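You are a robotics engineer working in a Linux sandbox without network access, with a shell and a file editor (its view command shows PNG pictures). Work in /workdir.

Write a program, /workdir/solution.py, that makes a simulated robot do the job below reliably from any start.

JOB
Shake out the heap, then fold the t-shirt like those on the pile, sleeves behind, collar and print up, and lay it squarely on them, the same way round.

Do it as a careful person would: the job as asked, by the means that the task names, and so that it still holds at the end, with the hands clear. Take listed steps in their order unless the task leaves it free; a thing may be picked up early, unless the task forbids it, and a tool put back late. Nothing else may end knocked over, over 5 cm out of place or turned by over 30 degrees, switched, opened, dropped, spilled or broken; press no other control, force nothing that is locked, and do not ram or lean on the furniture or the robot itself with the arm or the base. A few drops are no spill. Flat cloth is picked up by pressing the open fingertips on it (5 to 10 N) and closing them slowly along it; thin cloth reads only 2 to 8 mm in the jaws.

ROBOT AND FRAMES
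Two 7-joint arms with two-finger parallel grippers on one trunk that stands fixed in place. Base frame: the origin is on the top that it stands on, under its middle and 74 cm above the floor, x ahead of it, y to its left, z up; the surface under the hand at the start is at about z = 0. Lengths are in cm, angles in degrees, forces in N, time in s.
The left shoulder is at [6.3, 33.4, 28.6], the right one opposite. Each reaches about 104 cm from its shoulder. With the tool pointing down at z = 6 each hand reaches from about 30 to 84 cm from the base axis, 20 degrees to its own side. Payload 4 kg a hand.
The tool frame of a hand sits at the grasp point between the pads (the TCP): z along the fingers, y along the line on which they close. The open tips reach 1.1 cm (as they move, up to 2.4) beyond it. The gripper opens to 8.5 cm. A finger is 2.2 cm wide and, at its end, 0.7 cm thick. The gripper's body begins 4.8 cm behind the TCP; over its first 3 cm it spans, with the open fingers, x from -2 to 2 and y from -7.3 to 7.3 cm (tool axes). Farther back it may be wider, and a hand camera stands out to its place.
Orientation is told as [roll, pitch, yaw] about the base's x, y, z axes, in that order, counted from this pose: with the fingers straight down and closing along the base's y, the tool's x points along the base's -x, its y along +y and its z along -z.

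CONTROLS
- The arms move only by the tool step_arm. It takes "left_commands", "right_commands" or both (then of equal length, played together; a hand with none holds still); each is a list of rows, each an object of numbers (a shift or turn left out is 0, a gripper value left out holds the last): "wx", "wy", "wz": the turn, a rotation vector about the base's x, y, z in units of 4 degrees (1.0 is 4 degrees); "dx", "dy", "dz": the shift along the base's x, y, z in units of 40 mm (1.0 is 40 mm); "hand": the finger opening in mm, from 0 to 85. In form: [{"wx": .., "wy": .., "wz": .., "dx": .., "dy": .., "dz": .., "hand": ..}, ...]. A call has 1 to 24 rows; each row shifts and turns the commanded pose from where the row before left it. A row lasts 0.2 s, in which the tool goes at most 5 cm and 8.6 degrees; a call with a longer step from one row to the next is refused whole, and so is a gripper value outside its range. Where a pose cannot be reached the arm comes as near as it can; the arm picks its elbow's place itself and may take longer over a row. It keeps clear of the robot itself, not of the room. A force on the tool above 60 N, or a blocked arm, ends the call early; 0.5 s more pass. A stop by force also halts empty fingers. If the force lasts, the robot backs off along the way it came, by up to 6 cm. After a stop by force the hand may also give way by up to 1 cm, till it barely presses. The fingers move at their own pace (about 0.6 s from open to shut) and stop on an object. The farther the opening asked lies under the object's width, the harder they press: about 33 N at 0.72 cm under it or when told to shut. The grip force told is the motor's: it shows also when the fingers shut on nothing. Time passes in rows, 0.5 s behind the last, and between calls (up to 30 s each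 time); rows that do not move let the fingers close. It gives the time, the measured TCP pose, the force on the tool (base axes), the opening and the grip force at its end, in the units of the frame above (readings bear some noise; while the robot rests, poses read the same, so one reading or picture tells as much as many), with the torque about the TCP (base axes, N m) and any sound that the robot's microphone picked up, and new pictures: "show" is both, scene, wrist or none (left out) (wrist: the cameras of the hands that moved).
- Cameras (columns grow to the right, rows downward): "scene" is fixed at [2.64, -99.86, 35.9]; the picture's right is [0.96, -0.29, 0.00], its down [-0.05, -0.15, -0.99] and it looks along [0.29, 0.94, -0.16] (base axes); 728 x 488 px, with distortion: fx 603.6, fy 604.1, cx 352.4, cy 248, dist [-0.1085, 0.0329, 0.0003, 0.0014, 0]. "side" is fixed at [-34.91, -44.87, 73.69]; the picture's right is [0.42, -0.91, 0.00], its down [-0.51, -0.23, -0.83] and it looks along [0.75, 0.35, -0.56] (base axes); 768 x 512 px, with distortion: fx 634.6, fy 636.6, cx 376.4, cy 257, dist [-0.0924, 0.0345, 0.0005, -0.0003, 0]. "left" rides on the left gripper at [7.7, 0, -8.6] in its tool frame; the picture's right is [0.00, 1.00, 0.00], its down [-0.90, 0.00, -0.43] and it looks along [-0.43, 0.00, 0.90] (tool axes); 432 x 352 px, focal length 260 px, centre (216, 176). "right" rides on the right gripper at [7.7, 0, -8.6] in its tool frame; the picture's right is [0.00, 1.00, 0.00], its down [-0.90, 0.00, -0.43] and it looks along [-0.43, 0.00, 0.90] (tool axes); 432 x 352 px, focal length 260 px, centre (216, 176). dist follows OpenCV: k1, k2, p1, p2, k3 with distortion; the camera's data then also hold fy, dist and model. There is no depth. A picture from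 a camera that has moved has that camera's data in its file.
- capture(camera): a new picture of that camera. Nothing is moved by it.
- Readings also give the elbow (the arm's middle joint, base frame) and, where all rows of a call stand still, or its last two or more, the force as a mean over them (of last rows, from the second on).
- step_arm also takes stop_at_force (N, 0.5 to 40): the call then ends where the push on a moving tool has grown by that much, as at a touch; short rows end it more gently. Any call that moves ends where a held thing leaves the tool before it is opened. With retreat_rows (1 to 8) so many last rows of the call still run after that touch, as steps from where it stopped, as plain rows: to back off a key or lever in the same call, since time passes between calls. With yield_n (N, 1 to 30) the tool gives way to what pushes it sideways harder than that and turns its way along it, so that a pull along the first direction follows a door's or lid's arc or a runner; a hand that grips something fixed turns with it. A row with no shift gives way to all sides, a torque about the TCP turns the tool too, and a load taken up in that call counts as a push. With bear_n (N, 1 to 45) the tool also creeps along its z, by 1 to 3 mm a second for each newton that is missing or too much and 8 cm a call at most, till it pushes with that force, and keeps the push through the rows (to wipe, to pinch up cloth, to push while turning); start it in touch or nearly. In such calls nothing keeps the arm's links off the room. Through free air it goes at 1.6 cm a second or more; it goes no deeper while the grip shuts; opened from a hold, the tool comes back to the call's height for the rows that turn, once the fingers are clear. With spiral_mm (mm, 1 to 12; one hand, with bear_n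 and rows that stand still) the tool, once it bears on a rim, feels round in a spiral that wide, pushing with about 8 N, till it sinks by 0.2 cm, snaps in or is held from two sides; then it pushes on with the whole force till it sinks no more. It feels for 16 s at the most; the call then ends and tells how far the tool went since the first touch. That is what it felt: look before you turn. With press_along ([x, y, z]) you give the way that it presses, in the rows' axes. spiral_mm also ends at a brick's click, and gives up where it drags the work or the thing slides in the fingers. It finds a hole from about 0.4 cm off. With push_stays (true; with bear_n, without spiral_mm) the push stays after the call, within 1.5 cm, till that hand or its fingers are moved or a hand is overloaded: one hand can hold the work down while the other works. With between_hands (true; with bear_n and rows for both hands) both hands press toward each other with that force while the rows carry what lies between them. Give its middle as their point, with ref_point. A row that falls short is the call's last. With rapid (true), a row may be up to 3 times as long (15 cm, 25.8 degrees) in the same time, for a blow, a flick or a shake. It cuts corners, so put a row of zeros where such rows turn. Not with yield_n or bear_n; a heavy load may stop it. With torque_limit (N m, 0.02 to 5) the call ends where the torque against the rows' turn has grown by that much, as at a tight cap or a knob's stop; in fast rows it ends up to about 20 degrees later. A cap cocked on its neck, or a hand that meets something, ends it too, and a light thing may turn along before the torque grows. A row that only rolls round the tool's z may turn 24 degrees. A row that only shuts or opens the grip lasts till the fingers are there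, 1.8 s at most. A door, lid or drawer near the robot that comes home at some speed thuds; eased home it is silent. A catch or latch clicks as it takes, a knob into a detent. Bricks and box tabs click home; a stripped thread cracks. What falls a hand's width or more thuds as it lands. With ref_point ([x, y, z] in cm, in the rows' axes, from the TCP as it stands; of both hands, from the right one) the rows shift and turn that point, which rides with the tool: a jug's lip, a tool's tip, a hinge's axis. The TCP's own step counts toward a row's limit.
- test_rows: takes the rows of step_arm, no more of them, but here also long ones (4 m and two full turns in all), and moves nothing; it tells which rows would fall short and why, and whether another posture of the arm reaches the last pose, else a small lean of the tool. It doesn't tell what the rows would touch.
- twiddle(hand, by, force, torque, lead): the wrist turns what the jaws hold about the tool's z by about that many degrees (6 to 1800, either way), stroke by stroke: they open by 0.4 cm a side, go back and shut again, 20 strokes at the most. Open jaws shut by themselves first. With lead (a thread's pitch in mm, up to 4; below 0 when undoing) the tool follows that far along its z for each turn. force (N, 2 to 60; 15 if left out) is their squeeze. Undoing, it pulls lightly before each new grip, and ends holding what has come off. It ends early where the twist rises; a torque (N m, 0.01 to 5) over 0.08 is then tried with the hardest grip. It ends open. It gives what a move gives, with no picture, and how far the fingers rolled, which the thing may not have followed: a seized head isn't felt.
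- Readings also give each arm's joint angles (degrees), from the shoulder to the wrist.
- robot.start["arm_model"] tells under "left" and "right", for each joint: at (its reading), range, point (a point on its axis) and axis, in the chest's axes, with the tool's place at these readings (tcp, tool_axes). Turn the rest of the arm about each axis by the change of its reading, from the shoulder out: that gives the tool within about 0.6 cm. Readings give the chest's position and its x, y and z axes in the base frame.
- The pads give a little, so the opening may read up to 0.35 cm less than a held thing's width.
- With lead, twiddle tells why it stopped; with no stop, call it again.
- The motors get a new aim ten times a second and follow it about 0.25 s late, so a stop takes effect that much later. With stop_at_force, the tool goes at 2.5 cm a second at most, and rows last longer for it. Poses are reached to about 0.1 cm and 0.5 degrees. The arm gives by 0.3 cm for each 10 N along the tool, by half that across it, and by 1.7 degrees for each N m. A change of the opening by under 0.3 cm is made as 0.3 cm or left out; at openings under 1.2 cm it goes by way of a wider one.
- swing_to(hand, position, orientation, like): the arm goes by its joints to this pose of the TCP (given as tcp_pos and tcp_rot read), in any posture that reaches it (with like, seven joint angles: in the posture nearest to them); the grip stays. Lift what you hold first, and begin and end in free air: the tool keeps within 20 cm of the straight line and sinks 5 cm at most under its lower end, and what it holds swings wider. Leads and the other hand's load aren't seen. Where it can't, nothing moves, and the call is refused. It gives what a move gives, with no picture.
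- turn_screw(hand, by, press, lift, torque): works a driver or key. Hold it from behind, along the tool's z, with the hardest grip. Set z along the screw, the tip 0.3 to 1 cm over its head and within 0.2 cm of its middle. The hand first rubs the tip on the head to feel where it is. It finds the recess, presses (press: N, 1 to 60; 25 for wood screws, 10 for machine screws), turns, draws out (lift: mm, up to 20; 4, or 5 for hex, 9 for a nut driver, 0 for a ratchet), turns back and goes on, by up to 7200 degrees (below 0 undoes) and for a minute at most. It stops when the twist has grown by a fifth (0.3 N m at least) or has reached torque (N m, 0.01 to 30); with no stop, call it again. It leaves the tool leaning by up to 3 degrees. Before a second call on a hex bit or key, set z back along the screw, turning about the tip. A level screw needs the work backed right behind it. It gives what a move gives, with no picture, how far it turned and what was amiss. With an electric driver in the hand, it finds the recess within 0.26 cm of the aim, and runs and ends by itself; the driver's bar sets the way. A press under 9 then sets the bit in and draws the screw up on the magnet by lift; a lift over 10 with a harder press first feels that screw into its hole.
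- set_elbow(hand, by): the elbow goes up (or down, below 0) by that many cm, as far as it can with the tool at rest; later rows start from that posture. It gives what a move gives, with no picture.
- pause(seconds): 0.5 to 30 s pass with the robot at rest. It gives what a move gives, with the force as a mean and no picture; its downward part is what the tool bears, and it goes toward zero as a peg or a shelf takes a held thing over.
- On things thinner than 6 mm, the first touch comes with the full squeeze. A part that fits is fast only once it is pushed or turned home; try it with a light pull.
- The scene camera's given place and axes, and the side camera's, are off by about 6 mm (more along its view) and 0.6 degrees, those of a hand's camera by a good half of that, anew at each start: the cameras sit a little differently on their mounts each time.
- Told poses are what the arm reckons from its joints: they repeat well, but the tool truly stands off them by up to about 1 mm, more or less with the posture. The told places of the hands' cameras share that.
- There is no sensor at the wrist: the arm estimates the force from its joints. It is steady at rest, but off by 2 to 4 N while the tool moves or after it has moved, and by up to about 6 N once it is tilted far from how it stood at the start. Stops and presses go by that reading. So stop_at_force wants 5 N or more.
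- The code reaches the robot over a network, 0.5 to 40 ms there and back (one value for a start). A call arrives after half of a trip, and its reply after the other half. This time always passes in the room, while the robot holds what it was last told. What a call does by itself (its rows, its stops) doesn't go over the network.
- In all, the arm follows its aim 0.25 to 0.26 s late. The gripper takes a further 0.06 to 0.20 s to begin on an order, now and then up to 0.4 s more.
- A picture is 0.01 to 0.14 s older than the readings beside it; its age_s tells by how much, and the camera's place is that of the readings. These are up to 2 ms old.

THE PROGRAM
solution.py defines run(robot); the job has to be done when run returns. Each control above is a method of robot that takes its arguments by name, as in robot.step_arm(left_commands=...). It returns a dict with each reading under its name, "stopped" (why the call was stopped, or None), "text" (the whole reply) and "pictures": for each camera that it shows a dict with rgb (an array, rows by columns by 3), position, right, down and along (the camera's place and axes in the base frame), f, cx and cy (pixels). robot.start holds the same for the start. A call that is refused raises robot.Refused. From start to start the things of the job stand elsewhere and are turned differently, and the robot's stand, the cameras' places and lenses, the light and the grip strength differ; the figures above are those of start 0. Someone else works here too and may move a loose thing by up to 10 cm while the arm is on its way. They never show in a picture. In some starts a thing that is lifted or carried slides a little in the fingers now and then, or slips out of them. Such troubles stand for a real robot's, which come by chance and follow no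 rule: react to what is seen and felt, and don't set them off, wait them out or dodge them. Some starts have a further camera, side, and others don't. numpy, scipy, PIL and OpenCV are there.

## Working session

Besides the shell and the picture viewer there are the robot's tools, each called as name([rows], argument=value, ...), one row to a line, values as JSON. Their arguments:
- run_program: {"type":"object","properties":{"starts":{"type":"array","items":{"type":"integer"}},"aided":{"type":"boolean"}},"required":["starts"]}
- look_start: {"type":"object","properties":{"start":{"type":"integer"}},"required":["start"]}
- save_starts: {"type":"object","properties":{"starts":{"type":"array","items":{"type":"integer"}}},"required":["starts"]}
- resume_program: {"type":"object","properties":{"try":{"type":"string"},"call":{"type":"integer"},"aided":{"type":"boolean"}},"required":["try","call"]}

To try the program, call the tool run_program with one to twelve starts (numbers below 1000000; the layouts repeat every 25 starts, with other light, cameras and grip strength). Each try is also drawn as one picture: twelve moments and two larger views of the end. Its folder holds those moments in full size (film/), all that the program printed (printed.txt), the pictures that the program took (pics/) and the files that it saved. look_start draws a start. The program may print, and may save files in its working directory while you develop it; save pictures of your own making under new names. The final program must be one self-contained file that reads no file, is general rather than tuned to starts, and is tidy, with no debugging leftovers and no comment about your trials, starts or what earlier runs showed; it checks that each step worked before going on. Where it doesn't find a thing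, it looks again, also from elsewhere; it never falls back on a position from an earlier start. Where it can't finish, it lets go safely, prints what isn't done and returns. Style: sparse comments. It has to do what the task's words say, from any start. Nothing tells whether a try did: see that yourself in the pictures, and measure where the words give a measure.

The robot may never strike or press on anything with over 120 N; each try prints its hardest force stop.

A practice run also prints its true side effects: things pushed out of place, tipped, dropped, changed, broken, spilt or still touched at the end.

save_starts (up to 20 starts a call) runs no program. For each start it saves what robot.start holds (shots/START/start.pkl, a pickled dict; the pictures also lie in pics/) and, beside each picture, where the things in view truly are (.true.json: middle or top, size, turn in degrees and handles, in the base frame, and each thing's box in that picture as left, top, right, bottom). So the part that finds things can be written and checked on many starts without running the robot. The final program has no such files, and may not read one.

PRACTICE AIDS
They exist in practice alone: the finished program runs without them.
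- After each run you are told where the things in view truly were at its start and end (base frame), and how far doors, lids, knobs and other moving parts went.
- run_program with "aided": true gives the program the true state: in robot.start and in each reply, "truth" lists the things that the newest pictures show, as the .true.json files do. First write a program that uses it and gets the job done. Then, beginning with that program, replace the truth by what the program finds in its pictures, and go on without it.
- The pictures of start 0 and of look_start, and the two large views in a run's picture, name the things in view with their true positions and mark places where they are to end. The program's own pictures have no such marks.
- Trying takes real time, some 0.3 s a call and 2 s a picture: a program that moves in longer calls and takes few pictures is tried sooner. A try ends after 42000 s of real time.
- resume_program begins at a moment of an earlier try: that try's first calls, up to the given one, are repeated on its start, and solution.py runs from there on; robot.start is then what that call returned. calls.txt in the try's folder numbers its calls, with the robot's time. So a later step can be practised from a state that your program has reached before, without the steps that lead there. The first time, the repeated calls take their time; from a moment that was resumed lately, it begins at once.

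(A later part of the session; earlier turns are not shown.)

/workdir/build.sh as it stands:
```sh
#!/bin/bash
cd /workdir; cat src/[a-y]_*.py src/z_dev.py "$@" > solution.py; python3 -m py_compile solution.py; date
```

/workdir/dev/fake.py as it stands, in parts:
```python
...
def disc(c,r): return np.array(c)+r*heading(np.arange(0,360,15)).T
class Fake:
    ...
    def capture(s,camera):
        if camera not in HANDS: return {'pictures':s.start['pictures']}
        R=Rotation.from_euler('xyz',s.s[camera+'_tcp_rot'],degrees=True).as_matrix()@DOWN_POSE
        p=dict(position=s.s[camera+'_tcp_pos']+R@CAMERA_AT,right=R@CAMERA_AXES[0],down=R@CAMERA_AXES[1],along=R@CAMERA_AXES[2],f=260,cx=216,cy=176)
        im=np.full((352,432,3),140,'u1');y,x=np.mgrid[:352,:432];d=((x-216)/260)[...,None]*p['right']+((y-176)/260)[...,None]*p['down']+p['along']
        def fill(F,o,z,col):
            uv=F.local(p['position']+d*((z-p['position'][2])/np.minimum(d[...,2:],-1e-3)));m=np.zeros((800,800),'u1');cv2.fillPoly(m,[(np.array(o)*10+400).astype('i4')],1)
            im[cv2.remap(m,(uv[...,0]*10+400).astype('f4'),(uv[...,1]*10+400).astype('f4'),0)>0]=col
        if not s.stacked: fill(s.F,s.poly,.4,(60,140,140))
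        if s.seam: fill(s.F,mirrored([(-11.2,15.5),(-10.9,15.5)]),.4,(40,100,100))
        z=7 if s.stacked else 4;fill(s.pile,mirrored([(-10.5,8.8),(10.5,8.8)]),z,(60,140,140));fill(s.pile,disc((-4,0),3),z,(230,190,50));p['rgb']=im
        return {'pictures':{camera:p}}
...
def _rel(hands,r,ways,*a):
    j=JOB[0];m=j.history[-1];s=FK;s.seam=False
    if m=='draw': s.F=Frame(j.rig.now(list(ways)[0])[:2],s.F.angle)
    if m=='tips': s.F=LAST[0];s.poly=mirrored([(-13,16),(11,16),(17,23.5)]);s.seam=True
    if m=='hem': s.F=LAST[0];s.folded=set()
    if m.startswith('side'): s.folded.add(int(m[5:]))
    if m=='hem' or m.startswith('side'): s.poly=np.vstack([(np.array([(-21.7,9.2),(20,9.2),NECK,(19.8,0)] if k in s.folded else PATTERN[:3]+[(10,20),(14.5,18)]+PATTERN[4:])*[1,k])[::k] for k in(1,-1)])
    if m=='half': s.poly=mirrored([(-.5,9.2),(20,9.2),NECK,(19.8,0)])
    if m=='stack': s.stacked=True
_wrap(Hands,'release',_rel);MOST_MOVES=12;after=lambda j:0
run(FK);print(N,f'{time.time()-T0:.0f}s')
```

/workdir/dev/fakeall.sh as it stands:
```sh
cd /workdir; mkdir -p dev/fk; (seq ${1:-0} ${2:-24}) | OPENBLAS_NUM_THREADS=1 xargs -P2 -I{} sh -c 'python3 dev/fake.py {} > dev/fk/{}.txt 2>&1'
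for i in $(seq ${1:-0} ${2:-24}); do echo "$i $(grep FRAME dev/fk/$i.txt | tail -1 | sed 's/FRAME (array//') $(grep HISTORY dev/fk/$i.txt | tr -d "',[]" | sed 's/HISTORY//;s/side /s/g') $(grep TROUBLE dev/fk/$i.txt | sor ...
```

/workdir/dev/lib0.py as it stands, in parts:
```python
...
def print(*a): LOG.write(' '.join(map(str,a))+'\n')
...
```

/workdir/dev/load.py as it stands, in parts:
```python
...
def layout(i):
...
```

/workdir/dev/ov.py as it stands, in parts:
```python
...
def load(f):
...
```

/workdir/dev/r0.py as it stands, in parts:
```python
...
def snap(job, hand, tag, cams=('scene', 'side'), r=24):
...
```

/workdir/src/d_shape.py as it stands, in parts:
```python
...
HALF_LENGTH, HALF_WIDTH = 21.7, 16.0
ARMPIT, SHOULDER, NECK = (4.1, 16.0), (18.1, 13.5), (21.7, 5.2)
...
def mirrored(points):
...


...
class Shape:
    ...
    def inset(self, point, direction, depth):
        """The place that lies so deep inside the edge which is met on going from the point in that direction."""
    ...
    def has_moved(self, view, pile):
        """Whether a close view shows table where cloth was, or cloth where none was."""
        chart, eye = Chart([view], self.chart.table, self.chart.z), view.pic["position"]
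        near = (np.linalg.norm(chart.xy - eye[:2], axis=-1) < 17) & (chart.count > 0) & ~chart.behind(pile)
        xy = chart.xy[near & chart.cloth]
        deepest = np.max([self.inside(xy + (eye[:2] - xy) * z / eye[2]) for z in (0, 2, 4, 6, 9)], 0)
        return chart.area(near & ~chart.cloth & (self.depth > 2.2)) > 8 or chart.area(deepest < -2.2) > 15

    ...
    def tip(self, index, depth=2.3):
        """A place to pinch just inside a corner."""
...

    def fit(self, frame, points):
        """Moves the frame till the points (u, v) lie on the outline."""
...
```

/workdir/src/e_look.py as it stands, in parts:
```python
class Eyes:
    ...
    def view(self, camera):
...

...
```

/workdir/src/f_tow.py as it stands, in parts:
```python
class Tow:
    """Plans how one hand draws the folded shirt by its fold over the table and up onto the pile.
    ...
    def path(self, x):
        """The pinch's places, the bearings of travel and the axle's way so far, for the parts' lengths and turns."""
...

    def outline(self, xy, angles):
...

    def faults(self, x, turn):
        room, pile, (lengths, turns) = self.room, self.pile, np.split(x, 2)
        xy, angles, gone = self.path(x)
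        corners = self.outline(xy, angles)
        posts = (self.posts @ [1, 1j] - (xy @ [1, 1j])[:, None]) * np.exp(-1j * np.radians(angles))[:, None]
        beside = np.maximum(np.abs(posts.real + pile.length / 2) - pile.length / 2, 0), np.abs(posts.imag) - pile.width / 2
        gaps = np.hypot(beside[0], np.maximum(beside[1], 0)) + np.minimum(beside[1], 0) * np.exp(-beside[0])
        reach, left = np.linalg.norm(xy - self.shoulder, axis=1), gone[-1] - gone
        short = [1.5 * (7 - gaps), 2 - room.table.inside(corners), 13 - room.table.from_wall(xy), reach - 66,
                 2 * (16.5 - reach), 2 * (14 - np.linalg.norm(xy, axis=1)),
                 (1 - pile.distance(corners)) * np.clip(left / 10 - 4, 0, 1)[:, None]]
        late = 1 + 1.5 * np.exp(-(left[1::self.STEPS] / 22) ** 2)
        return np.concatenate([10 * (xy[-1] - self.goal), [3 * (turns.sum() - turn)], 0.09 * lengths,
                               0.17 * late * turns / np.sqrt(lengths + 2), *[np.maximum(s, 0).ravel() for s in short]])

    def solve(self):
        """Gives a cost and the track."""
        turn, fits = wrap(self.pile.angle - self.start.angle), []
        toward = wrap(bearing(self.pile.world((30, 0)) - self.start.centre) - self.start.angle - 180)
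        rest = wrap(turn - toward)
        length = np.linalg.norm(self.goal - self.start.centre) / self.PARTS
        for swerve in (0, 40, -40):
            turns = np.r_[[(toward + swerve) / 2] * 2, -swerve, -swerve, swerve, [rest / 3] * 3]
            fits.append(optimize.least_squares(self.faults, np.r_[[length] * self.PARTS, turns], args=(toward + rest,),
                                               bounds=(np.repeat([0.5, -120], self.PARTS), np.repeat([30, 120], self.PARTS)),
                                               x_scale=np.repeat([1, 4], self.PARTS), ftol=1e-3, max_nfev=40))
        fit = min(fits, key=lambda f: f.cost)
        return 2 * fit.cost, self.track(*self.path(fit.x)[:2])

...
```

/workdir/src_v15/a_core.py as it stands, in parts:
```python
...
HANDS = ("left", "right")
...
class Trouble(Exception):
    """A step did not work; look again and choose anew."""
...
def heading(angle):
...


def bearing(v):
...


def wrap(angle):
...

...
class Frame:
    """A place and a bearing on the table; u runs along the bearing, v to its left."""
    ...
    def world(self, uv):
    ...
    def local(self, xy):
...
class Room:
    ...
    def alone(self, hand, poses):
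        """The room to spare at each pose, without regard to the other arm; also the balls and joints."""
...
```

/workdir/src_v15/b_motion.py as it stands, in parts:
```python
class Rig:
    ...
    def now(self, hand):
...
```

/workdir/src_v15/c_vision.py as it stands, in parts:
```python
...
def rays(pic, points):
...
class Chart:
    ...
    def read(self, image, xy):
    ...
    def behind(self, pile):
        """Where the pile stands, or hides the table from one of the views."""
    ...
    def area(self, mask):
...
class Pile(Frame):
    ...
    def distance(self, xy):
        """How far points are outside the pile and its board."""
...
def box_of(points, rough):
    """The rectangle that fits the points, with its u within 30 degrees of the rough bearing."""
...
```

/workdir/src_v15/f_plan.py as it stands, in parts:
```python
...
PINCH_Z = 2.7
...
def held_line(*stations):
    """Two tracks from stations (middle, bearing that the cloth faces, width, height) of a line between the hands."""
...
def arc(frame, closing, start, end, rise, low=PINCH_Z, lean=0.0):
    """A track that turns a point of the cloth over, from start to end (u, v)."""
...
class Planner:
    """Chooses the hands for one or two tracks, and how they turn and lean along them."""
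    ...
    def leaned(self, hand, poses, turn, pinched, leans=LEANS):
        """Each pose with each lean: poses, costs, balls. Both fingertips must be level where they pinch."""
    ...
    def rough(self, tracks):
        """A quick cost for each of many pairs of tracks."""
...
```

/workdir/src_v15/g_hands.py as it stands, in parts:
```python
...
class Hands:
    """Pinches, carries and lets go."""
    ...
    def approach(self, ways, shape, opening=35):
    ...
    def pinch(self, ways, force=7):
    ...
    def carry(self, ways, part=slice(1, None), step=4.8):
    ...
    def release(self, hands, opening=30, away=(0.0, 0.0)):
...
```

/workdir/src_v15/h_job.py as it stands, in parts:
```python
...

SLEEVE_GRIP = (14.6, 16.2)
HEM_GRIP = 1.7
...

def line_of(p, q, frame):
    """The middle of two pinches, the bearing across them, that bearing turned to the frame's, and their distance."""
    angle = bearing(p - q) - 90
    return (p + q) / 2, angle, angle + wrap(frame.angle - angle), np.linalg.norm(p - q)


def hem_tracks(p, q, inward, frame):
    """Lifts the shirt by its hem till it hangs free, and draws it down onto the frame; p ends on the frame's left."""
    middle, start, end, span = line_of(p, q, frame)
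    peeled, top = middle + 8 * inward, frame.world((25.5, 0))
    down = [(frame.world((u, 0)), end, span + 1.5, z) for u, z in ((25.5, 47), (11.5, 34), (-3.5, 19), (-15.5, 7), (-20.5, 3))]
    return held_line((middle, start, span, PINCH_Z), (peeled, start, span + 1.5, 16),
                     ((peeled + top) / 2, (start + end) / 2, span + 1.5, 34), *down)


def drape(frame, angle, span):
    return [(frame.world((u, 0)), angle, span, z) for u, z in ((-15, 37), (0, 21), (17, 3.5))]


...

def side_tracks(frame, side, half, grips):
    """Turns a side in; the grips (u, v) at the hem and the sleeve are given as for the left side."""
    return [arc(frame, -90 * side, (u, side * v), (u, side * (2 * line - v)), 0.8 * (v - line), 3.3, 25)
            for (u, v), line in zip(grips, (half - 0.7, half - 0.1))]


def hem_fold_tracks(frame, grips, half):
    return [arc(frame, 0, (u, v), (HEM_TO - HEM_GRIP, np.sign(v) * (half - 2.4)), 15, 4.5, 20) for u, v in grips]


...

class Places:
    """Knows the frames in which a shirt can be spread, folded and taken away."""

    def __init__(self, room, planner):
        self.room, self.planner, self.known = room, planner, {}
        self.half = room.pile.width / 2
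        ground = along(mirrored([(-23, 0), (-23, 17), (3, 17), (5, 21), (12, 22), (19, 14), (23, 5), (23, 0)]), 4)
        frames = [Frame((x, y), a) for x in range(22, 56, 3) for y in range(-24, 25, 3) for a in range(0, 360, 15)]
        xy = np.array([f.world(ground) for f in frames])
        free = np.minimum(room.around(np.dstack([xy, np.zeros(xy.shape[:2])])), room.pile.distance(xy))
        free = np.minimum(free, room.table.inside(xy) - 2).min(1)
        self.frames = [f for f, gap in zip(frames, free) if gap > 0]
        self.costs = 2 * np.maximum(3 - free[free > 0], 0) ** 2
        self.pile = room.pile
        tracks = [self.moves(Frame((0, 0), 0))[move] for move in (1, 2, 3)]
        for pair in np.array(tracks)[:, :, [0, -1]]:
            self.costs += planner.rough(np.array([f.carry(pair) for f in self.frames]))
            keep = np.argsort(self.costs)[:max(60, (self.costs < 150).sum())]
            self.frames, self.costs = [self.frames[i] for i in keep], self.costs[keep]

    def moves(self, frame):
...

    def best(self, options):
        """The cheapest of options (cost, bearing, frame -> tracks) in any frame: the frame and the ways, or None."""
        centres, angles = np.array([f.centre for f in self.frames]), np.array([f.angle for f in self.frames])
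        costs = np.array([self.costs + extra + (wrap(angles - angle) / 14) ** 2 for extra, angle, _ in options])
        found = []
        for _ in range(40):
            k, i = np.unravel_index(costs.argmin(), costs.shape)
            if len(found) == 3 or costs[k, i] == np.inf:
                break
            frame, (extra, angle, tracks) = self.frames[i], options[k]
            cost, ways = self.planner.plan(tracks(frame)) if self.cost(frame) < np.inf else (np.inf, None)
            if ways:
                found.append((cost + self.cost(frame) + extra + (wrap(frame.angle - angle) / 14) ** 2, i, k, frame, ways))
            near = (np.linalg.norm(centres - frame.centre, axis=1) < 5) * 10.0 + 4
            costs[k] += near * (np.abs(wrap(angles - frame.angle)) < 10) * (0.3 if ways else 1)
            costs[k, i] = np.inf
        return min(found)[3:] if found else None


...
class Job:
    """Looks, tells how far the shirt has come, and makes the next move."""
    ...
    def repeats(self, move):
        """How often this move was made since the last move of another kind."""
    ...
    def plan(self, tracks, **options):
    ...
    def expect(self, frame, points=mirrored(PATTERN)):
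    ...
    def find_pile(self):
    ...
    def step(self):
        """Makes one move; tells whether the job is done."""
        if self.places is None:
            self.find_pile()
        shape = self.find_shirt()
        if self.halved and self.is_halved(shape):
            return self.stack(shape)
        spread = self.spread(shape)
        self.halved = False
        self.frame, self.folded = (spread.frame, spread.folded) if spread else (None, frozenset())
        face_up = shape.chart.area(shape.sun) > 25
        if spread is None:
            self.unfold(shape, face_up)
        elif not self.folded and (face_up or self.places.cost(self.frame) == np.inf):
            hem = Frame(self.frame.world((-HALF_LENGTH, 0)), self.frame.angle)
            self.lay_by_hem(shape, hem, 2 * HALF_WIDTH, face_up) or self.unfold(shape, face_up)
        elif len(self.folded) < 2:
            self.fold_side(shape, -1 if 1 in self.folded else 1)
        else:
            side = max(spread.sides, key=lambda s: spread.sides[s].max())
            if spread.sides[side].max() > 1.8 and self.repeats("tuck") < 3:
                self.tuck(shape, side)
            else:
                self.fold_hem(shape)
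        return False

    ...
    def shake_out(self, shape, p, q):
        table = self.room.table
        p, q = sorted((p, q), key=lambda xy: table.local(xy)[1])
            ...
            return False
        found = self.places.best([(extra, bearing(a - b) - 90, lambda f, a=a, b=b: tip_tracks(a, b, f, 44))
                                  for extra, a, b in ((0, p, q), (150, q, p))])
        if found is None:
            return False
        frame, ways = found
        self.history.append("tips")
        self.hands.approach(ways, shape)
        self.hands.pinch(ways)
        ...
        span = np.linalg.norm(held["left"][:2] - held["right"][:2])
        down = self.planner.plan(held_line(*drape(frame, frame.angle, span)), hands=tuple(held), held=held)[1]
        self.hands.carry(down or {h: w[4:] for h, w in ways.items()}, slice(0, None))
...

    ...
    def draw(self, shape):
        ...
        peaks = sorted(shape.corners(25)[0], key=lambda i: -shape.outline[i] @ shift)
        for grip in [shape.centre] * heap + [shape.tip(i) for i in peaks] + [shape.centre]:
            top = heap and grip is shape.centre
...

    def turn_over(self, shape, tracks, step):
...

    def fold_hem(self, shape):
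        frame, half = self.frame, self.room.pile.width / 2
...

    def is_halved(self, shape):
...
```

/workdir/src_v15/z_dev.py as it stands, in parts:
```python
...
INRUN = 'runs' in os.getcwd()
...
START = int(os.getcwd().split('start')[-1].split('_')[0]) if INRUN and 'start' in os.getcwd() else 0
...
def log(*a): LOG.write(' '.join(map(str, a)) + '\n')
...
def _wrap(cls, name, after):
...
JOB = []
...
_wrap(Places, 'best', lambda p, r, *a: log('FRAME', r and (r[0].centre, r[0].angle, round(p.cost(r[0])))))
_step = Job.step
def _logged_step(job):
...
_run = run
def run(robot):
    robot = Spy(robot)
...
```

View /workdir/dev/a.png

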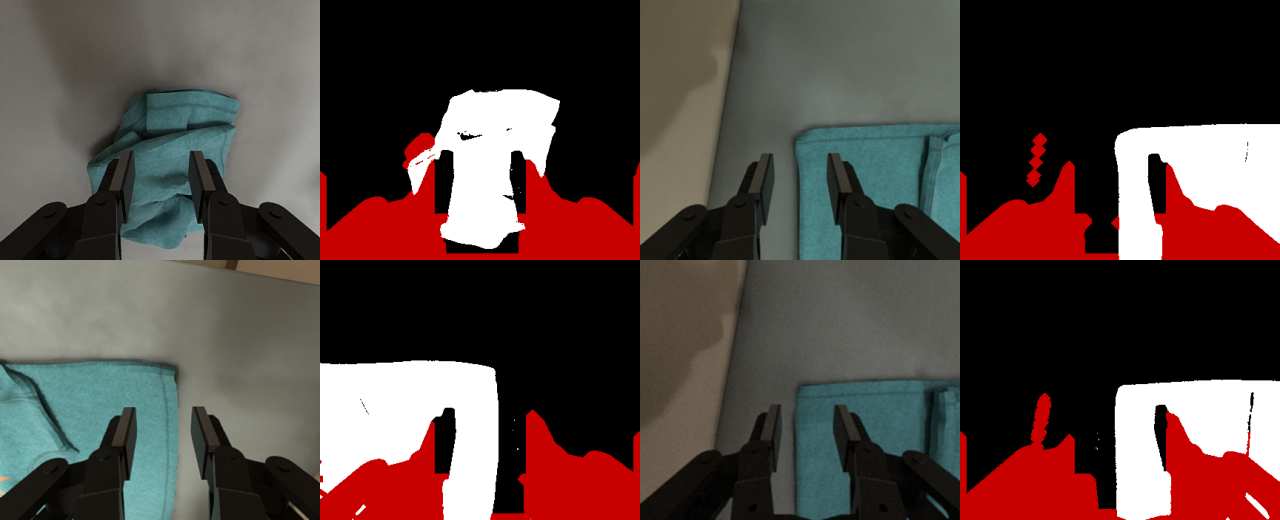

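```bash
cd /workdir; cat > dev/ed.py <<'E'
def sub(f,a,b):
    f='/workdir/src/'+f if '/' not in f else f
    s=open(f).read();assert s.count(a)==1,(f,a,s.count(a));open(f,'w').write(s.replace(a,b,1))
def cut(f,a,b,new):
    f='/workdir/src/'+f if '/' not in f else f
    s=open(f).read();i=s.index(a);j=s.index(b,i) if b else len(s);open(f,'w').write(s[:i]+new+s[j:])
E
python3 - <<'E'
exec(open('dev/ed.py').read())
sub('d_shape.py',"""~chart.behind(pile)
        xy = chart""","""~chart.behind(pile)
        near &= rays(view.pic, np.dstack([chart.xy, np.zeros(near.shape)]))[1] < 0.06  # above the fingers
        xy = chart""")
f='h_job.py'
cut(f,'SLEEVE_GRIP = (14.6','def line_of','''SLEEVE_GRIP = (14.0, 17.0)
SIDE_LINES = (0.2, 0.4)
TOW_GRIP = 0.1


''')
sub(f,"peeled, top = middle + 8 * inward, frame.world((25.5, 0))","peeled, top = middle + 8 * inward, frame.world((27.5, 0))")
sub(f,"((25.5, 47), (11.5, 34), (-3.5, 19), (-15.5, 7), (-20.5, 3))","((27.5, 47), (13.5, 34), (-1.5, 19), (-13.5, 7), (-18.5, 3))")
cut(f,'def drape','def side_tracks','''def drape(frame, angle, span, low):
    stations = ((-15, 37), (-8, 15), (3, 7), (17, 3.5)) if low else ((-15, 37), (0, 21), (17, 3.5))
    return [(frame.world((u, 0)), angle, span, z) for u, z in stations]


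def tip_tracks(p, q, frame, widest, low=False):
    """Lifts the shirt by two tips, spreads it in the air and draws it down onto the frame."""
    middle, start, end, span = line_of(p, q, frame)
    top = frame.world((-15, 0))
    return held_line((middle, start, span, PINCH_Z), (middle, start, span, 14), ((middle + top) / 2, (start + end) / 2, span, 28),
                     (top, end, span, 37), *drape(frame, end, max(widest, span), low))


''')
sub(f,"zip(grips, (half - 0.7, half - 0.1))]","zip(grips, np.add(half, SIDE_LINES))]")
cut(f,'def hem_fold_tracks','class Places','''def collar_tracks(frame, grips, pile):
    """Turns the upper half over onto the lower, so that it is as long as the shirts on the pile."""
    line = HALF_LENGTH - pile.length + 0.25
    return [arc(frame, 180, (u, v), (2 * line - u, v), 15, 4.5, 20) for u, v in grips]


''')
cut(f,'        tracks = [self.moves(Frame','    def best(','''        for pair in np.array(self.folds(Frame((0, 0), 0)))[:, :, [0, -1]]:
            self.costs += planner.rough(np.array([f.carry(pair) for f in self.frames]))
            keep = np.argsort(self.costs)[:max(60, (self.costs < 150).sum())]
            self.frames, self.costs = [self.frames[i] for i in keep], self.costs[keep]
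        self.costs += [(wrap(bearing(self.pile.world((30, 0)) - f.centre) - f.angle) / 15) ** 2 for f in self.frames]

    def folds(self, frame):
        return [*(side_tracks(frame, s, self.half, [(-20, 14.8), SLEEVE_GRIP]) for s in (1, -1)),
                collar_tracks(frame, [(18, s * (self.half - 2)) for s in (1, -1)], self.pile)]

    def total(self, moves):
        """The cost of some moves; infinite if there is no room for one of them."""
        total = 0
        for tracks in moves:
            total += self.planner.plan(tracks)[0] if total < np.inf else 0
        return total

    def cost(self, frame):
        if frame not in self.known:
            p, q = frame.world([(-12, 14.7), (-12, -14.7)])
            total = self.total(self.folds(frame) + [hem_tracks(p, q, frame.u, frame)])
            self.known[frame] = total + (min(self.tow(Frame(frame.centre, frame.angle + 180))[0], 400) if total < np.inf else 0)
        return self.known[frame]

    def tow(self, start):
        """The cost and the way from a pinch to the pile; failing that, the way to a place from which to go on."""
        best = (np.inf, None, False)
        for hand in sorted(HANDS, key=lambda h: np.linalg.norm(self.room.pile.centre - self.room.arms[h].shoulder[:2]))[:1]:
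            cost, line = Tow(self.room, hand, start).solve()
            more, ways = self.planner.plan([line], hands=(hand,), turns=(0,))
            if ways:
                return 2 * cost + more, ways, True
            for end in range(np.argmax(line[:, 2] > 6.01), 3, -1):
                part = line[:end].copy()
                part[-1, 2] = 4
                more, ways = self.planner.plan([part], turns=(0,))
                if ways:
                    return 2 * cost + more + 100, ways, False
        return best

''')
sub(f,"self.places.cost(self.frame) == np.inf","self.places.total(self.places.folds(self.frame)) == np.inf")
sub(f,"self.fold_hem(shape)","self.fold_collar(shape)")
sub(f,"[shape.centre] * heap + [shape.tip(i) for i in peaks] + [shape.centre]","[shape.centre] * int(heap) + [shape.tip(i) for i in peaks] + [shape.centre]")
cut(f,'        found = self.places.best([(extra, bearing(a - b)','        if found is None','''        rolled = self.repeats("tips") > 0 and shape.area < 650
        # A shirt that is wound round the line between its tips unwinds when it is drawn the right way over the table.
        back = 180 * (rolled and self.repeats("tips") % 2)
        found = self.places.best([(extra, bearing(a - b) - 90, lambda f, a=a, b=b: tip_tracks(
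            *(a, b)[::-1 if back else 1], Frame(f.centre, f.angle + back), 44, rolled)) for extra, a, b in ((0, p, q), (150, q, p))])
''')
sub(f,'''        frame, ways = found
        self.history.append("tips")''','''        frame, ways = Frame(found[0].centre, found[0].angle + back), found[1]
        self.history.append("tips")''')
sub(f,"drape(frame, frame.angle, span))","drape(frame, frame.angle, span, rolled))")
cut(f,'    def fold_hem','def run(robot)','''    def fold_collar(self, shape):
        frame, half = self.frame, self.room.pile.width / 2
        corners = [shape.inset(frame.world((16, s * (half - 2))), s * frame.v, 2.0) for s in (1, -1)]
        corners = [shape.inset(c, frame.u, 1.7 + 0.3 * min(self.repeats("half"), 2)) for c in corners]
        self.history.append("half")
        self.halved = True
        self.turn_over(shape, collar_tracks(frame, frame.local(corners), self.room.pile), 3.5)
        self.expect(frame, mirrored([(-23, half + 1), (1, half + 1)]))

    def halved_box(self, shape):
        """The frame of the finished fold, with u toward the collar, or None if it is not like those on the pile."""
        pile, chart = self.room.pile, shape.chart
        if not (self.halved and chart.area(shape.sun) > 25):
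            return None
        box, (length, width) = box_of(chart.xy[shape.mask], bearing(shape.centre - chart.middle(shape.sun)))
        self.measured = length, width, shape.area / length / width, box.local(chart.middle(shape.sun))
        fits = abs(length - pile.length) < 3.5 and abs(width - pile.width) < 3.5 and shape.area > 0.8 * length * width
        return box if fits else None

    def stack(self, shape, box):
        """Draws the folded shirt by its fold onto the pile."""
        self.history.append("stack")
        self.find_pile()
        grip = shape.inset(box.world((-9, 0)), -box.u, TOW_GRIP + 0.4 * min(self.repeats("stack") - 1, 2))
        _, ways, arrives = self.places.tow(Frame(grip, box.angle))
        if ways is None:
            raise Trouble("no way to the pile")
        self.hands.approach(ways, shape)
        self.hands.pinch(ways)
        self.hands.carry(ways, step=3.5)
        self.hands.release(ways, 35)
        end = next(iter(ways.values()))[-1]
        self.expect(Frame(end, 0), 14 * heading(np.arange(0, 360, 45)).T)
        return arrives


''')
sub(f,'''        if self.halved and self.is_halved(shape):
            return self.stack(shape)
''','''        box = self.halved_box(shape)
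        if box:
            return self.stack(shape, box)
''')
sub('f_tow.py',"2 * (16.5 - reach),","2 * (16.5 - reach), 0.3 * (np.abs(np.angle((xy - self.shoulder) @ [1, 1j], deg=True)) - 160),\n                ")
sub('z_dev.py',"_step = Job.step","""_wrap(Job, 'halved_box', lambda j, r, *a: hasattr(j, 'measured') and log('HALVED', bool(r), r and (r.centre, round(r.angle)), np.array(j.__dict__.get('measured')[:3]) * [1, 1, 100], j.__dict__.pop('measured')[3]))
_step = Job.step""")
E
cat > dev/v1.py <<'E'
MOST_MOVES=11
E
python3 - <<'E'
exec(open('/workdir/dev/ed.py').read())
f='/workdir/dev/fake.py'
sub(f,"if m=='half': s.poly=mirrored([(-.5,9.2),(20,9.2),NECK,(19.8,0)])","if m=='half': s.F=Frame(s.F.world((-1,0)),s.F.angle+180);s.poly=mirrored([(-.5,9.2),(20,9.2),NECK,(19.8,0)]);s.sun=True")
sub(f,"if m=='stack': s.stacked=True","if m=='stack':\n        e=j.rig.now(list(ways)[0]);s.stacked=s.pile.distance(e[:2])<0\n        if not s.stacked: s.F=Frame(e,min([e[3]+90,e[3]-90],key=lambda a:-heading(a)@(list(ways.values())[0][-3,:2]-e[:2])))")
sub(f,"        if s.seam:","        if getattr(s,'sun',0) and not s.stacked: fill(s.F,disc((7,0),3.5),.4,(230,190,50))\n        if s.seam:")
E
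./build.sh dev/v1.py; time bash dev/fakeall.sh
```

```text
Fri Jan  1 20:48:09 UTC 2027
0 ([40., -3.]), 255.0, 96)  tips hem s1 s-1 half stack  0 15s
1 ([25.,  0.]), 270.0, 305)  tips hem s1 s-1 half stack  1 26s
2 ([37., 15.]), 150.0, 158)  draw tips hem s1 s-1 half stack  2 17s
3 ([37., -3.]), 225.0, 480)  draw tips hem s1 s-1 half stack stack stack stack stack  1 TROUBLE the shirt was not found < find_shirt  3 27s
4 ([31., -3.]), 270.0, 148)  tips hem s1 s-1 half stack  4 13s
5 ([40., -3.]), 255.0, 96)  draw tips hem s1 s-1 half stack  5 16s
6 ([40., -3.]), 255.0, 122)  draw tips hem s1 s-1 half stack  6 15s
7 ([31.,  0.]), 285.0, 140)  tips hem s1 s-1 half stack  7 14s
8 ([31.,  6.]), 195.0, 576)  draw tips hem s1 s-1 half half half half half half half  7 TROUBLE no room for the arms < plan<turn_over<fold_collar  8 21s
9 ([37., 12.]), 150.0, 232)  draw tips hem s1 s-1 half stack  9 23s
10 ([31., -6.]), 165.0, 230)  tips hem s1 s-1 half half half half half half half half  8 TROUBLE no room for the arms < plan<turn_over<fold_collar  10 30s
11 ([40., -3.]), 255.0, 94)  tips hem s1 s-1 half stack  11 15s
12 ([34.,  0.]), 225.0, 395)  draw tips hem s1 s-1 half stack  12 20s
13 ([31.,  3.]), 285.0, 166)  tips hem s1 s-1 half stack  13 22s
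14 ([40., -3.]), 255.0, 96)  tips hem s1 s-1 half stack  14 15s
15 ([31., -6.]), 255.0, 158)  tips hem s1 s-1 half stack  15 14s
16 ([28.,  0.]), 285.0, 183)  tips hem s1 s-1 half stack  16 13s
17 ([37., -9.]), 300.0, 157)  tips hem s1 s-1 half stack  17 16s
18 ([37., 12.]), 150.0, 201)  tips hem s1 s-1 half stack  18 22s
19 ([31.,  6.]), 195.0, 576)  draw tips hem s1 s-1 half half half half half half half  7 TROUBLE no room for the arms < plan<turn_over<fold_collar  19 22s
20 ([37., -3.]), 225.0, 487)  draw tips hem s1 s-1 half stack stack stack stack stack stack  1 TROUBLE no way to the pile < stack  20 48s
21 ([37., 12.]), 150.0, 204)  draw tips hem s1 s-1 half stack  21 20s
22 ([31.,  6.]), 195.0, 216)  draw tips hem s1 s-1 half half half half half half half  7 TROUBLE no room for the arms < plan<turn_over<fold_collar  22 20s
23 ([43.,  3.]), 255.0, 102)  tips hem s1 s-1 half stack  23 15s
24 ([37., -3.]), 225.0, 290)  draw tips hem s1 s-1 half stack  24 37s
real	4m35.753s
user	8m18.243s
sys	0m9.185s
```

```bash
cd /workdir; cat > /tmp/t.py <<'E'
exec(open('/workdir/dev/load.py').read())
for i,c,a in [(8,(37,3),200),(19,(37,3),200),(20,(37,-3),225),(3,(37,-3),225)]:
    s,room,_=layout(i);pile=room.pile;pile.length,pile.width,pile.top=22.5,18.6,4.7
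    T=Tow(room,'right',Frame(c,a+180));cost,tr=T.solve();P=Planner(room)
    pc,w=P.plan([tr],hands=('right',),turns=(0,));print(i,round(cost),pc)
    if i in (8,20):
      for flip in (0,180):
        p,cc,b=P.leaned('right',tr,flip,False);k=cc.argmin(1);pp=p[np.arange(len(k)),k];r,_,q=room.alone('right',pp)
        print(np.c_[pp,r,q][10::2].round().astype(int))
E
python3 /tmp/t.py
```

```text
8 176 105.39661778556092
[[  16  -14    6  662   13    8    4   54   27  136   11   31  102]
 [  11  -16    6  658    6   20    2   74   29  136    1   36  136]
 [   8  -17    6  655   27   13    3   56   33  138   24   38   97]
 [   4  -17    6  651    9   19    2   84   28  139   12   33  142]
 [   0  -16    6  644  -33    7    3  137   36  133  -24   43 -125]
 [ -14  -29   11  665   -9   12    5  157   17  136   12   41 -158]
 [ -28  -30   11  639   -2   15    4  163   26  118   19   44 -131]
 [ -27   -8    9  566    0    0    7  143   31  111    0   38  -64]]
[[  16  -14    6  842   13    8    4   54   27  136   11   31  -78]
 [  11  -16    6  838   27   14    2   53   34  134   19   42  -82]
 [   8  -17    6  835   27   13    1   56   33  138   24   38  -83]
 [   4  -17    6  831   47    2    2   39   45  140   40   44 -113]
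 [   0  -16    6  824  -44  -11    2  157   43  136  -37   46   89]
 [ -14  -29   11  845   -9   12    5  157   17  136   12   41   22]
 [ -28  -30   11  819   -2   15    4  163   26  118   19   44   49]
 [ -27   -8    9  746    0    0    7  143   31  111    0   38  116]]
19 201 inf
20 184 inf
[[  11  -16    6  655    7   20    2   72   30  135    1   37  136]
 [   5  -16    6  648   43   14    3   50   43  133   31   49   93]
 [   3  -17    6  649    9   19    2   85   28  140   14   33  143]
 [  -6  -22   11  653  -20    8    3  146   19  135   -6   47 -142]
 [ -23  -32   11  659   -7   13    2  166   23  123   16   45 -145]
 [ -30  -20   11  614    0    0    6  160   26  114    0   40  -95]
 [ -28  -10   10  583    0    0    9  147   29  110    0   40  -76]
 [ -24   -7    9  564    0    0    5  139   29  114    0   37  -65]]
[[  11  -16    6  835   27   13    3   51   34  133   19   42  -82]
 [   5  -16    6  828   47   -1    3   38   45  139   41   44 -112]
 [   3  -17    6  829  -47   -1    2  148   45  134  -32   48   71]
 [  -6  -22   11  833   -6   14    2  130   14  140    7   41   11]
 [ -23  -32   11  839   -7   13    2  166   23  123   16   45   35]
 [ -30  -20   11  794    0    0    6  160   26  114    0   40   85]
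 [ -28  -10   10  763    0    0    9  147   29  110    0   40  104]
 [ -24   -7    9  744    0    0    4  139   29  114    0   37  115]]
3 162 inf
```

```bash
cd /workdir; python3 - <<'E'
exec(open('/workdir/dev/ed.py').read())
cut('f_tow.py','        return 2 * fit.cost, self.track',None,'''        fine = np.repeat(fit.x / 4, 4)
        return 2 * fit.cost, self.track(*self.path(fine)[:2])

    def track(self, xy, angles):
        """The hand stays low, and rises just enough for the fold to clear the pile."""
        way = np.r_[0, np.cumsum(np.linalg.norm(np.diff(xy, axis=0), axis=1))]
        near = np.minimum(self.pile.distance(xy), self.pile.distance(self.outline(xy, angles)[:, :2]).min(1)) < 2
        meets = way[(near | (np.linalg.norm(xy - self.shoulder, axis=1) < 18)).argmax()]
        z = np.interp(way, [0, 4, max(meets - 9, 5), max(meets - 1, 6)], [4, 6, 6, self.pile.top + 6.5])
        z = np.minimum(z, self.pile.top + 4.3 + 0.25 * (way[-1] - way))
        even = np.linspace(0, way[-1], int(way[-1] / 3.5) + 2)
        return np.stack([np.interp(even, way, c) for c in (*xy.T, z, angles + 90, 0 * z, 0 * z)], 1)
''')
f='h_job.py'
cut(f,'    def folds(self','    def total(','''    def folds(self, frame, margin=0.0):
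        return [*(side_tracks(frame, s, self.half, [(-20 - margin, 14.8 + margin), np.add(SLEEVE_GRIP, margin)]) for s in (1, -1)),
                collar_tracks(frame, [(18.3 + margin, s * (self.half - 2)) for s in (1, -1)], self.pile)]

''')
sub(f,"self.total(self.folds(frame) + [hem","self.total(self.folds(frame, 1.5) + [hem")
E
cat > /tmp/t.py <<'E'
exec(open('/workdir/dev/load.py').read())
for i,c,a in [(8,(37,3),200),(19,(37,3),200),(20,(37,-3),225),(3,(37,-3),225),(12,(37,9),150),(24,(37,-3),225),(9,(37,12),150)]:
    s,room,_=layout(i);pile=room.pile;pile.length,pile.width,pile.top=22.5,18.6,4.7
    T=Tow(room,'right',Frame(c,a+180));cost,tr=T.solve();P=Planner(room)
    pc,w=P.plan([tr],hands=('right',),turns=(0,));print(i,round(cost),pc)
    if w and i==8:
        pp=w['right'];r,_,q=room.alone('right',pp);print(np.c_[pp,r,q][6::2].round().astype(int))
E
python3 /tmp/t.py
```

```text
8 176 27.35829731184398
[[ 22 -11   6 846   0   0   3  53  24 138   0  18 -72]
 [ 16 -14   9 842  13   8   5  54  22 135   9  37 -76]
 [  9 -16  11 836   7  20   2  76  20 134   2  48 -42]
 [  2 -16  11 827 -19  10   1 122  18 138 -15  44  28]
 [ -4 -19  11 830 -19   9   4 137  19 135  -9  47  34]
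 [ -9 -24  11 837  -7  13   3 139  15 138   8  41  14]
 [-14 -29  11 845  -9  12   4 156  16 136  12  41  21]
 [-17 -35  11 852   1  21   2 158  17 140  35  36  -6]
 [-22 -36  11 844   4  21   5 162  19 135  39  35   4]
 [-27 -31  11 822  -3  15   3 164  25 119  19  44  47]
 [-30 -25  11 801   0   0   2 167  25 117   0  38  87]
 [-31 -18  11 779   0   0   8 157  27 112   0  41  98]
 [-28 -11  10 757   0   0   9 148  30 111   0  39 110]]
19 201 29.097877955993287
20 184 17.02347208058555
3 162 27.604908643821492
12 137 13.333985122730304
24 63 14.859462833594012
9 51 11.500803953441991
```

```bash
cd /workdir; cat > dev/v1.py <<'E'
MOST_MOVES=10
_carry = Hands.carry
def _carry2(self, ways, part=slice(1, None), step=4.8):
    if JOB[0].history[-1] != 'stack' or not INRUN: return _carry(self, ways, part, step)
    (h, w), = ways.items(); n = len(w); cuts = sorted({1, n} | {max(1, n - k) for k in (12, 8, 4)})
    for i, j in zip(cuts, cuts[1:]):
        _carry(self, ways, slice(i, j), step)
        if j < n: snap(JOB[0], h, f'{START} {j-n}', ('side',) if 'side' in self.rig.robot.start['pictures'] and w[-1, 0] < 0 else ('scene',), 22)
Hands.carry = _carry2
E
./build.sh dev/r0.py dev/v1.py; time bash dev/fakeall.sh
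```

```text
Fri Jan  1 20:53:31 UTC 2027
0 ([43., -3.]), 255.0, 101)  tips hem s1 s-1 half stack  0 16s
1 ([25.,  0.]), 270.0, 313)  draw tips hem s1 s-1 half stack  1 25s
2 ([37., 15.]), 150.0, 166)  draw tips hem s1 s-1 half stack  2 18s
3 ([34.,  6.]), 195.0, 487)  draw tips hem hem hem hem hem hem hem hem hem hem  3 27s
4 ([31., -3.]), 285.0, 237)  tips hem s1 s-1 half stack  4 14s
5 ([43.,  0.]), 270.0, 103)  draw tips hem s1 s-1 half stack  5 18s
6 ([40., -3.]), 255.0, 126)  draw tips hem s1 s-1 half stack  6 16s
7 ([31.,  0.]), 285.0, 182)  tips hem s1 s-1 half stack  7 14s
8 ([37., 15.]), 150.0, 489)  draw tips hem s1 s-1 half stack  8 21s
9 ([37., 15.]), 135.0, 242)  draw tips hem s1 s-1 half stack  9 22s
10 ([37., -6.]), 330.0, 331)  draw tips hem s1 s-1 half stack  10 23s
11 ([40., -3.]), 255.0, 96)  tips hem s1 s-1 half stack  11 14s
12 ([31.,  3.]), 270.0, 474)  draw tips hem s1 s-1 half stack  12 23s
13 ([28.,  0.]), 270.0, 179)  tips hem s1 s-1 half stack  13 27s
14 ([40., -3.]), 255.0, 98)  tips hem s1 s-1 half stack  14 15s
15 ([31., -6.]), 270.0, 195)  tips hem s1 s-1 half stack  15 16s
16 ([34.,  0.]), 300.0, 231)  tips hem s1 s-1 half stack  16 15s
17 ([31., -6.]), 270.0, 198)  tips hem s1 s-1 half stack  17 15s
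18 ([37., -3.]), 225.0, 216)  tips hem s1 s-1 half stack  18 19s
19 ([34.,  9.]), 120.0, 402)  draw tips hem s1 s-1 half stack stack stack stack  2 TROUBLE no way to the pile < stack  19 27s
20 ([37., 12.]), 150.0, 521)  draw tips hem s1 s-1 half stack  20 33s
21 ([37., -3.]), 225.0, 224)  draw tips hem s1 s-1 half stack  21 19s
22 ([34.,  6.]), 195.0, 149)  draw tips hem hem hem hem hem hem hem hem hem hem  22 34s
23 ([43., -3.]), 255.0, 121)  tips hem s1 s-1 half stack  23 18s
24 ([37., -3.]), 225.0, 352)  draw tips hem s1 s-1 half stack  24 34s
real	4m40.185s
user	8m19.010s
sys	0m8.998s
```

```bash
cd /workdir; grep -E "SPREAD|LOOK" dev/fk/22.txt | sed -n '3,6p' | cut -c1-170; tail -22 dev/fk/19.txt | cut -c1-150; cat > /tmp/t.py <<'E'
exec(open('/workdir/dev/load.py').read())
s,room,_=layout(22);pile=room.pile;pile.length,pile.width,pile.top=22.1,18.4,4.7
P=Planner(room);pl=Places(room,P)
for m in (0,.5,1,1.5):
    print(m,[round(P.plan(t)[0],0) for t in pl.folds(Frame((34,6),195),m)])
sp=room.spare
def spy(w,**k):
    r=sp(w,**k);print('spare',r,[room.alone(h,x)[0].min().round(1) for h,x in w.items()],[np.abs(np.diff(room.alone(h,x)[2],axis=0)).max(0).round() for h,x in w.items()]);return r
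room.spare=spy
P.plan(pl.folds(Frame((34,6),195))[2])
E
python3 /tmp/t.py
```

```text
LOOK 2 area 1015 sun 0 at [31.5  5.3] views 1 hems [0.6, 6.3] open None top None
LOOK 3 area 1419 sun 0 at [34.4  6.1] views 1 hems [3.0, 7.1] open None top None
SPREAD [] [33.9  6. ] -165 misfit 0.04 missing 0.1 beyond 0.2 hem 0.1..0.2 sides [[-0.0, 0.1, 0.1], [-0.0, 0.1, 0.1]]
LOOK 4 area 1419 sun 0 at [34.4  6.1] views 1 hems [3.0, 7.1] open None top None
MOVE side -1 {'r': ([56.7, -0.7, 2.7, 480.1], [47.6, -6.0, 3.3]), 'l': ([41.9, 29.4, 2.7, 300.1], [29.3, 22.1, 3.3])}
LOOK 5 area 789 sun 0 at [34.2  8.6] views 1 hems [] open None top None
SPREAD [-1, 1] [33.9  9.1] 120 misfit 0.05 missing 0.1 beyond 0.1 hem 0.0..0.2 sides [[-0.1, -0.0, 0.0], [-0.1, -0.1, 0.0]]
MOVE half {'r': ([18.2, 22.1, 2.7, 389.9], [37.5, -11.6, 4.5]), 'l': ([30.8, 29.3, 2.7, 389.9], [50.1, -4.3, 4.5])}
LOOK 6 area 379 sun 37 at [39.6 -0.7] views 1 hems [] open None top None
HALVED True (array([39.7, -0.9]), -61) [21.3 18.  98.7] [-3.3 -0.1]
PILE [-20.6 -18.3] [-65.2  22.3  18.6   4.4]
MOVE stack {'l': ([34.6, 8.4, 4.0, 209.0], [27.8, -28.2, 4.0])}
LOOK 7 area 378 sun 37 at [ 30.7 -18.8] views 1 hems [] open None top None
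HALVED True (array([ 30.8, -18.5]), 72) [21.3 18.  98.5] [-3.3 -0.1]
PILE [-20.6 -18.3] [-64.6  22.2  18.5   4.5]
TROUBLE no way to the pile < stack
LOOK 8 area 378 sun 37 at [ 30.8 -18.5] views 1 hems [] open None top None
HALVED True (array([ 30.8, -18.3]), 72) [21.3 18.1 98.5] [-3.3 -0.1]
PILE [-20.6 -18.3] [-65.   22.3  18.6   4.3]
TROUBLE no way to the pile < stack
LOOK 9 area 378 sun 37 at [ 30.8 -18.5] views 1 hems [] open None top None
HALVED True (array([ 30.8, -18.3]), 72) [21.2 18.1 98.4] [-3.3 -0.1]
PILE [-20.6 -18.3] [-64.5  22.2  18.5   4.5]
MOVE stack {'r': ([27.8, -27.6, 4.0, 521.7], [-24.6, -9.5, 8.8])}
HISTORY ['draw', 'tips', 'hem', 'side 1', 'side -1', 'half', 'stack', 'stack', 'stack', 'stack']
19 27s
0 [np.float64(2.0), np.float64(8.0), inf]
0.5 [np.float64(4.0), np.float64(12.0), inf]
1 [np.float64(9.0), np.float64(15.0), inf]
1.5 [np.float64(13.0), np.float64(17.0), inf]
spare -50.0 [np.float64(0.0), np.float64(-1.3)] [array([  7.,  10.,  11., 115.,  34., 118.]), array([ 6.,  5.,  7.,  8.,  7., 12.])]
spare -5.496077230856731 [np.float64(5.0), np.float64(0.6)] [array([6., 5., 8., 6., 8., 9.]), array([4., 5., 4., 8., 7., 7.])]
spare -4.16380168262625 [np.float64(1.7), np.float64(0.6)] [array([ 6.,  7.,  9., 31., 16., 32.]), array([ 6.,  7.,  7.,  9.,  7., 12.])]
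spare -50.0 [np.float64(-5.3), np.float64(0.8)] [array([  3.,  13.,   7., 151.,  65., 151.]), array([15.,  9.,  8., 21., 12., 33.])]
spare -50.0 [np.float64(-0.5), np.float64(-6.9)] [array([  5.,  10.,  12., 125.,  32., 128.]), array([ 11.,   9.,   5.,  42.,  15., 338.])]
spare -50.0 [np.float64(-0.5), np.float64(1.2)] [array([  5.,  11.,   9., 132.,  30., 136.]), array([11.,  9.,  5., 38., 15., 40.])]
spare -50.0 [np.float64(-0.5), np.float64(0.8)] [array([  8.,  10.,   7., 153.,  31., 237.]), array([15.,  9.,  9., 21., 12., 33.])]
spare -50.0 [np.float64(-0.4), np.float64(-6.3)] [array([  4.,  10.,  11., 145.,  27., 235.]), array([ 12.,   9.,   6.,  23.,  12., 342.])]
spare -50.0 [np.float64(-0.6), np.float64(1.2)] [array([  6.,  11.,  18., 122.,  34., 239.]), array([13., 10.,  6., 23., 21., 26.])]
spare -50.0 [np.float64(2.1), np.float64(0.8)] [array([ 8.,  8., 14., 21., 13., 27.]), array([13.,  9.,  4., 69., 16., 70.])]
spare -1.9052000018673327 [np.float64(2.3), np.float64(1.8)] [array([ 8.,  8., 11., 21., 13., 27.]), array([11.,  9.,  7., 16., 20., 16.])]
spare -50.0 [np.float64(-2.4), np.float64(1.2)] [array([  8.,  11.,  12., 108.,  28., 115.]), array([12.,  9.,  6., 22., 20., 25.])]
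```

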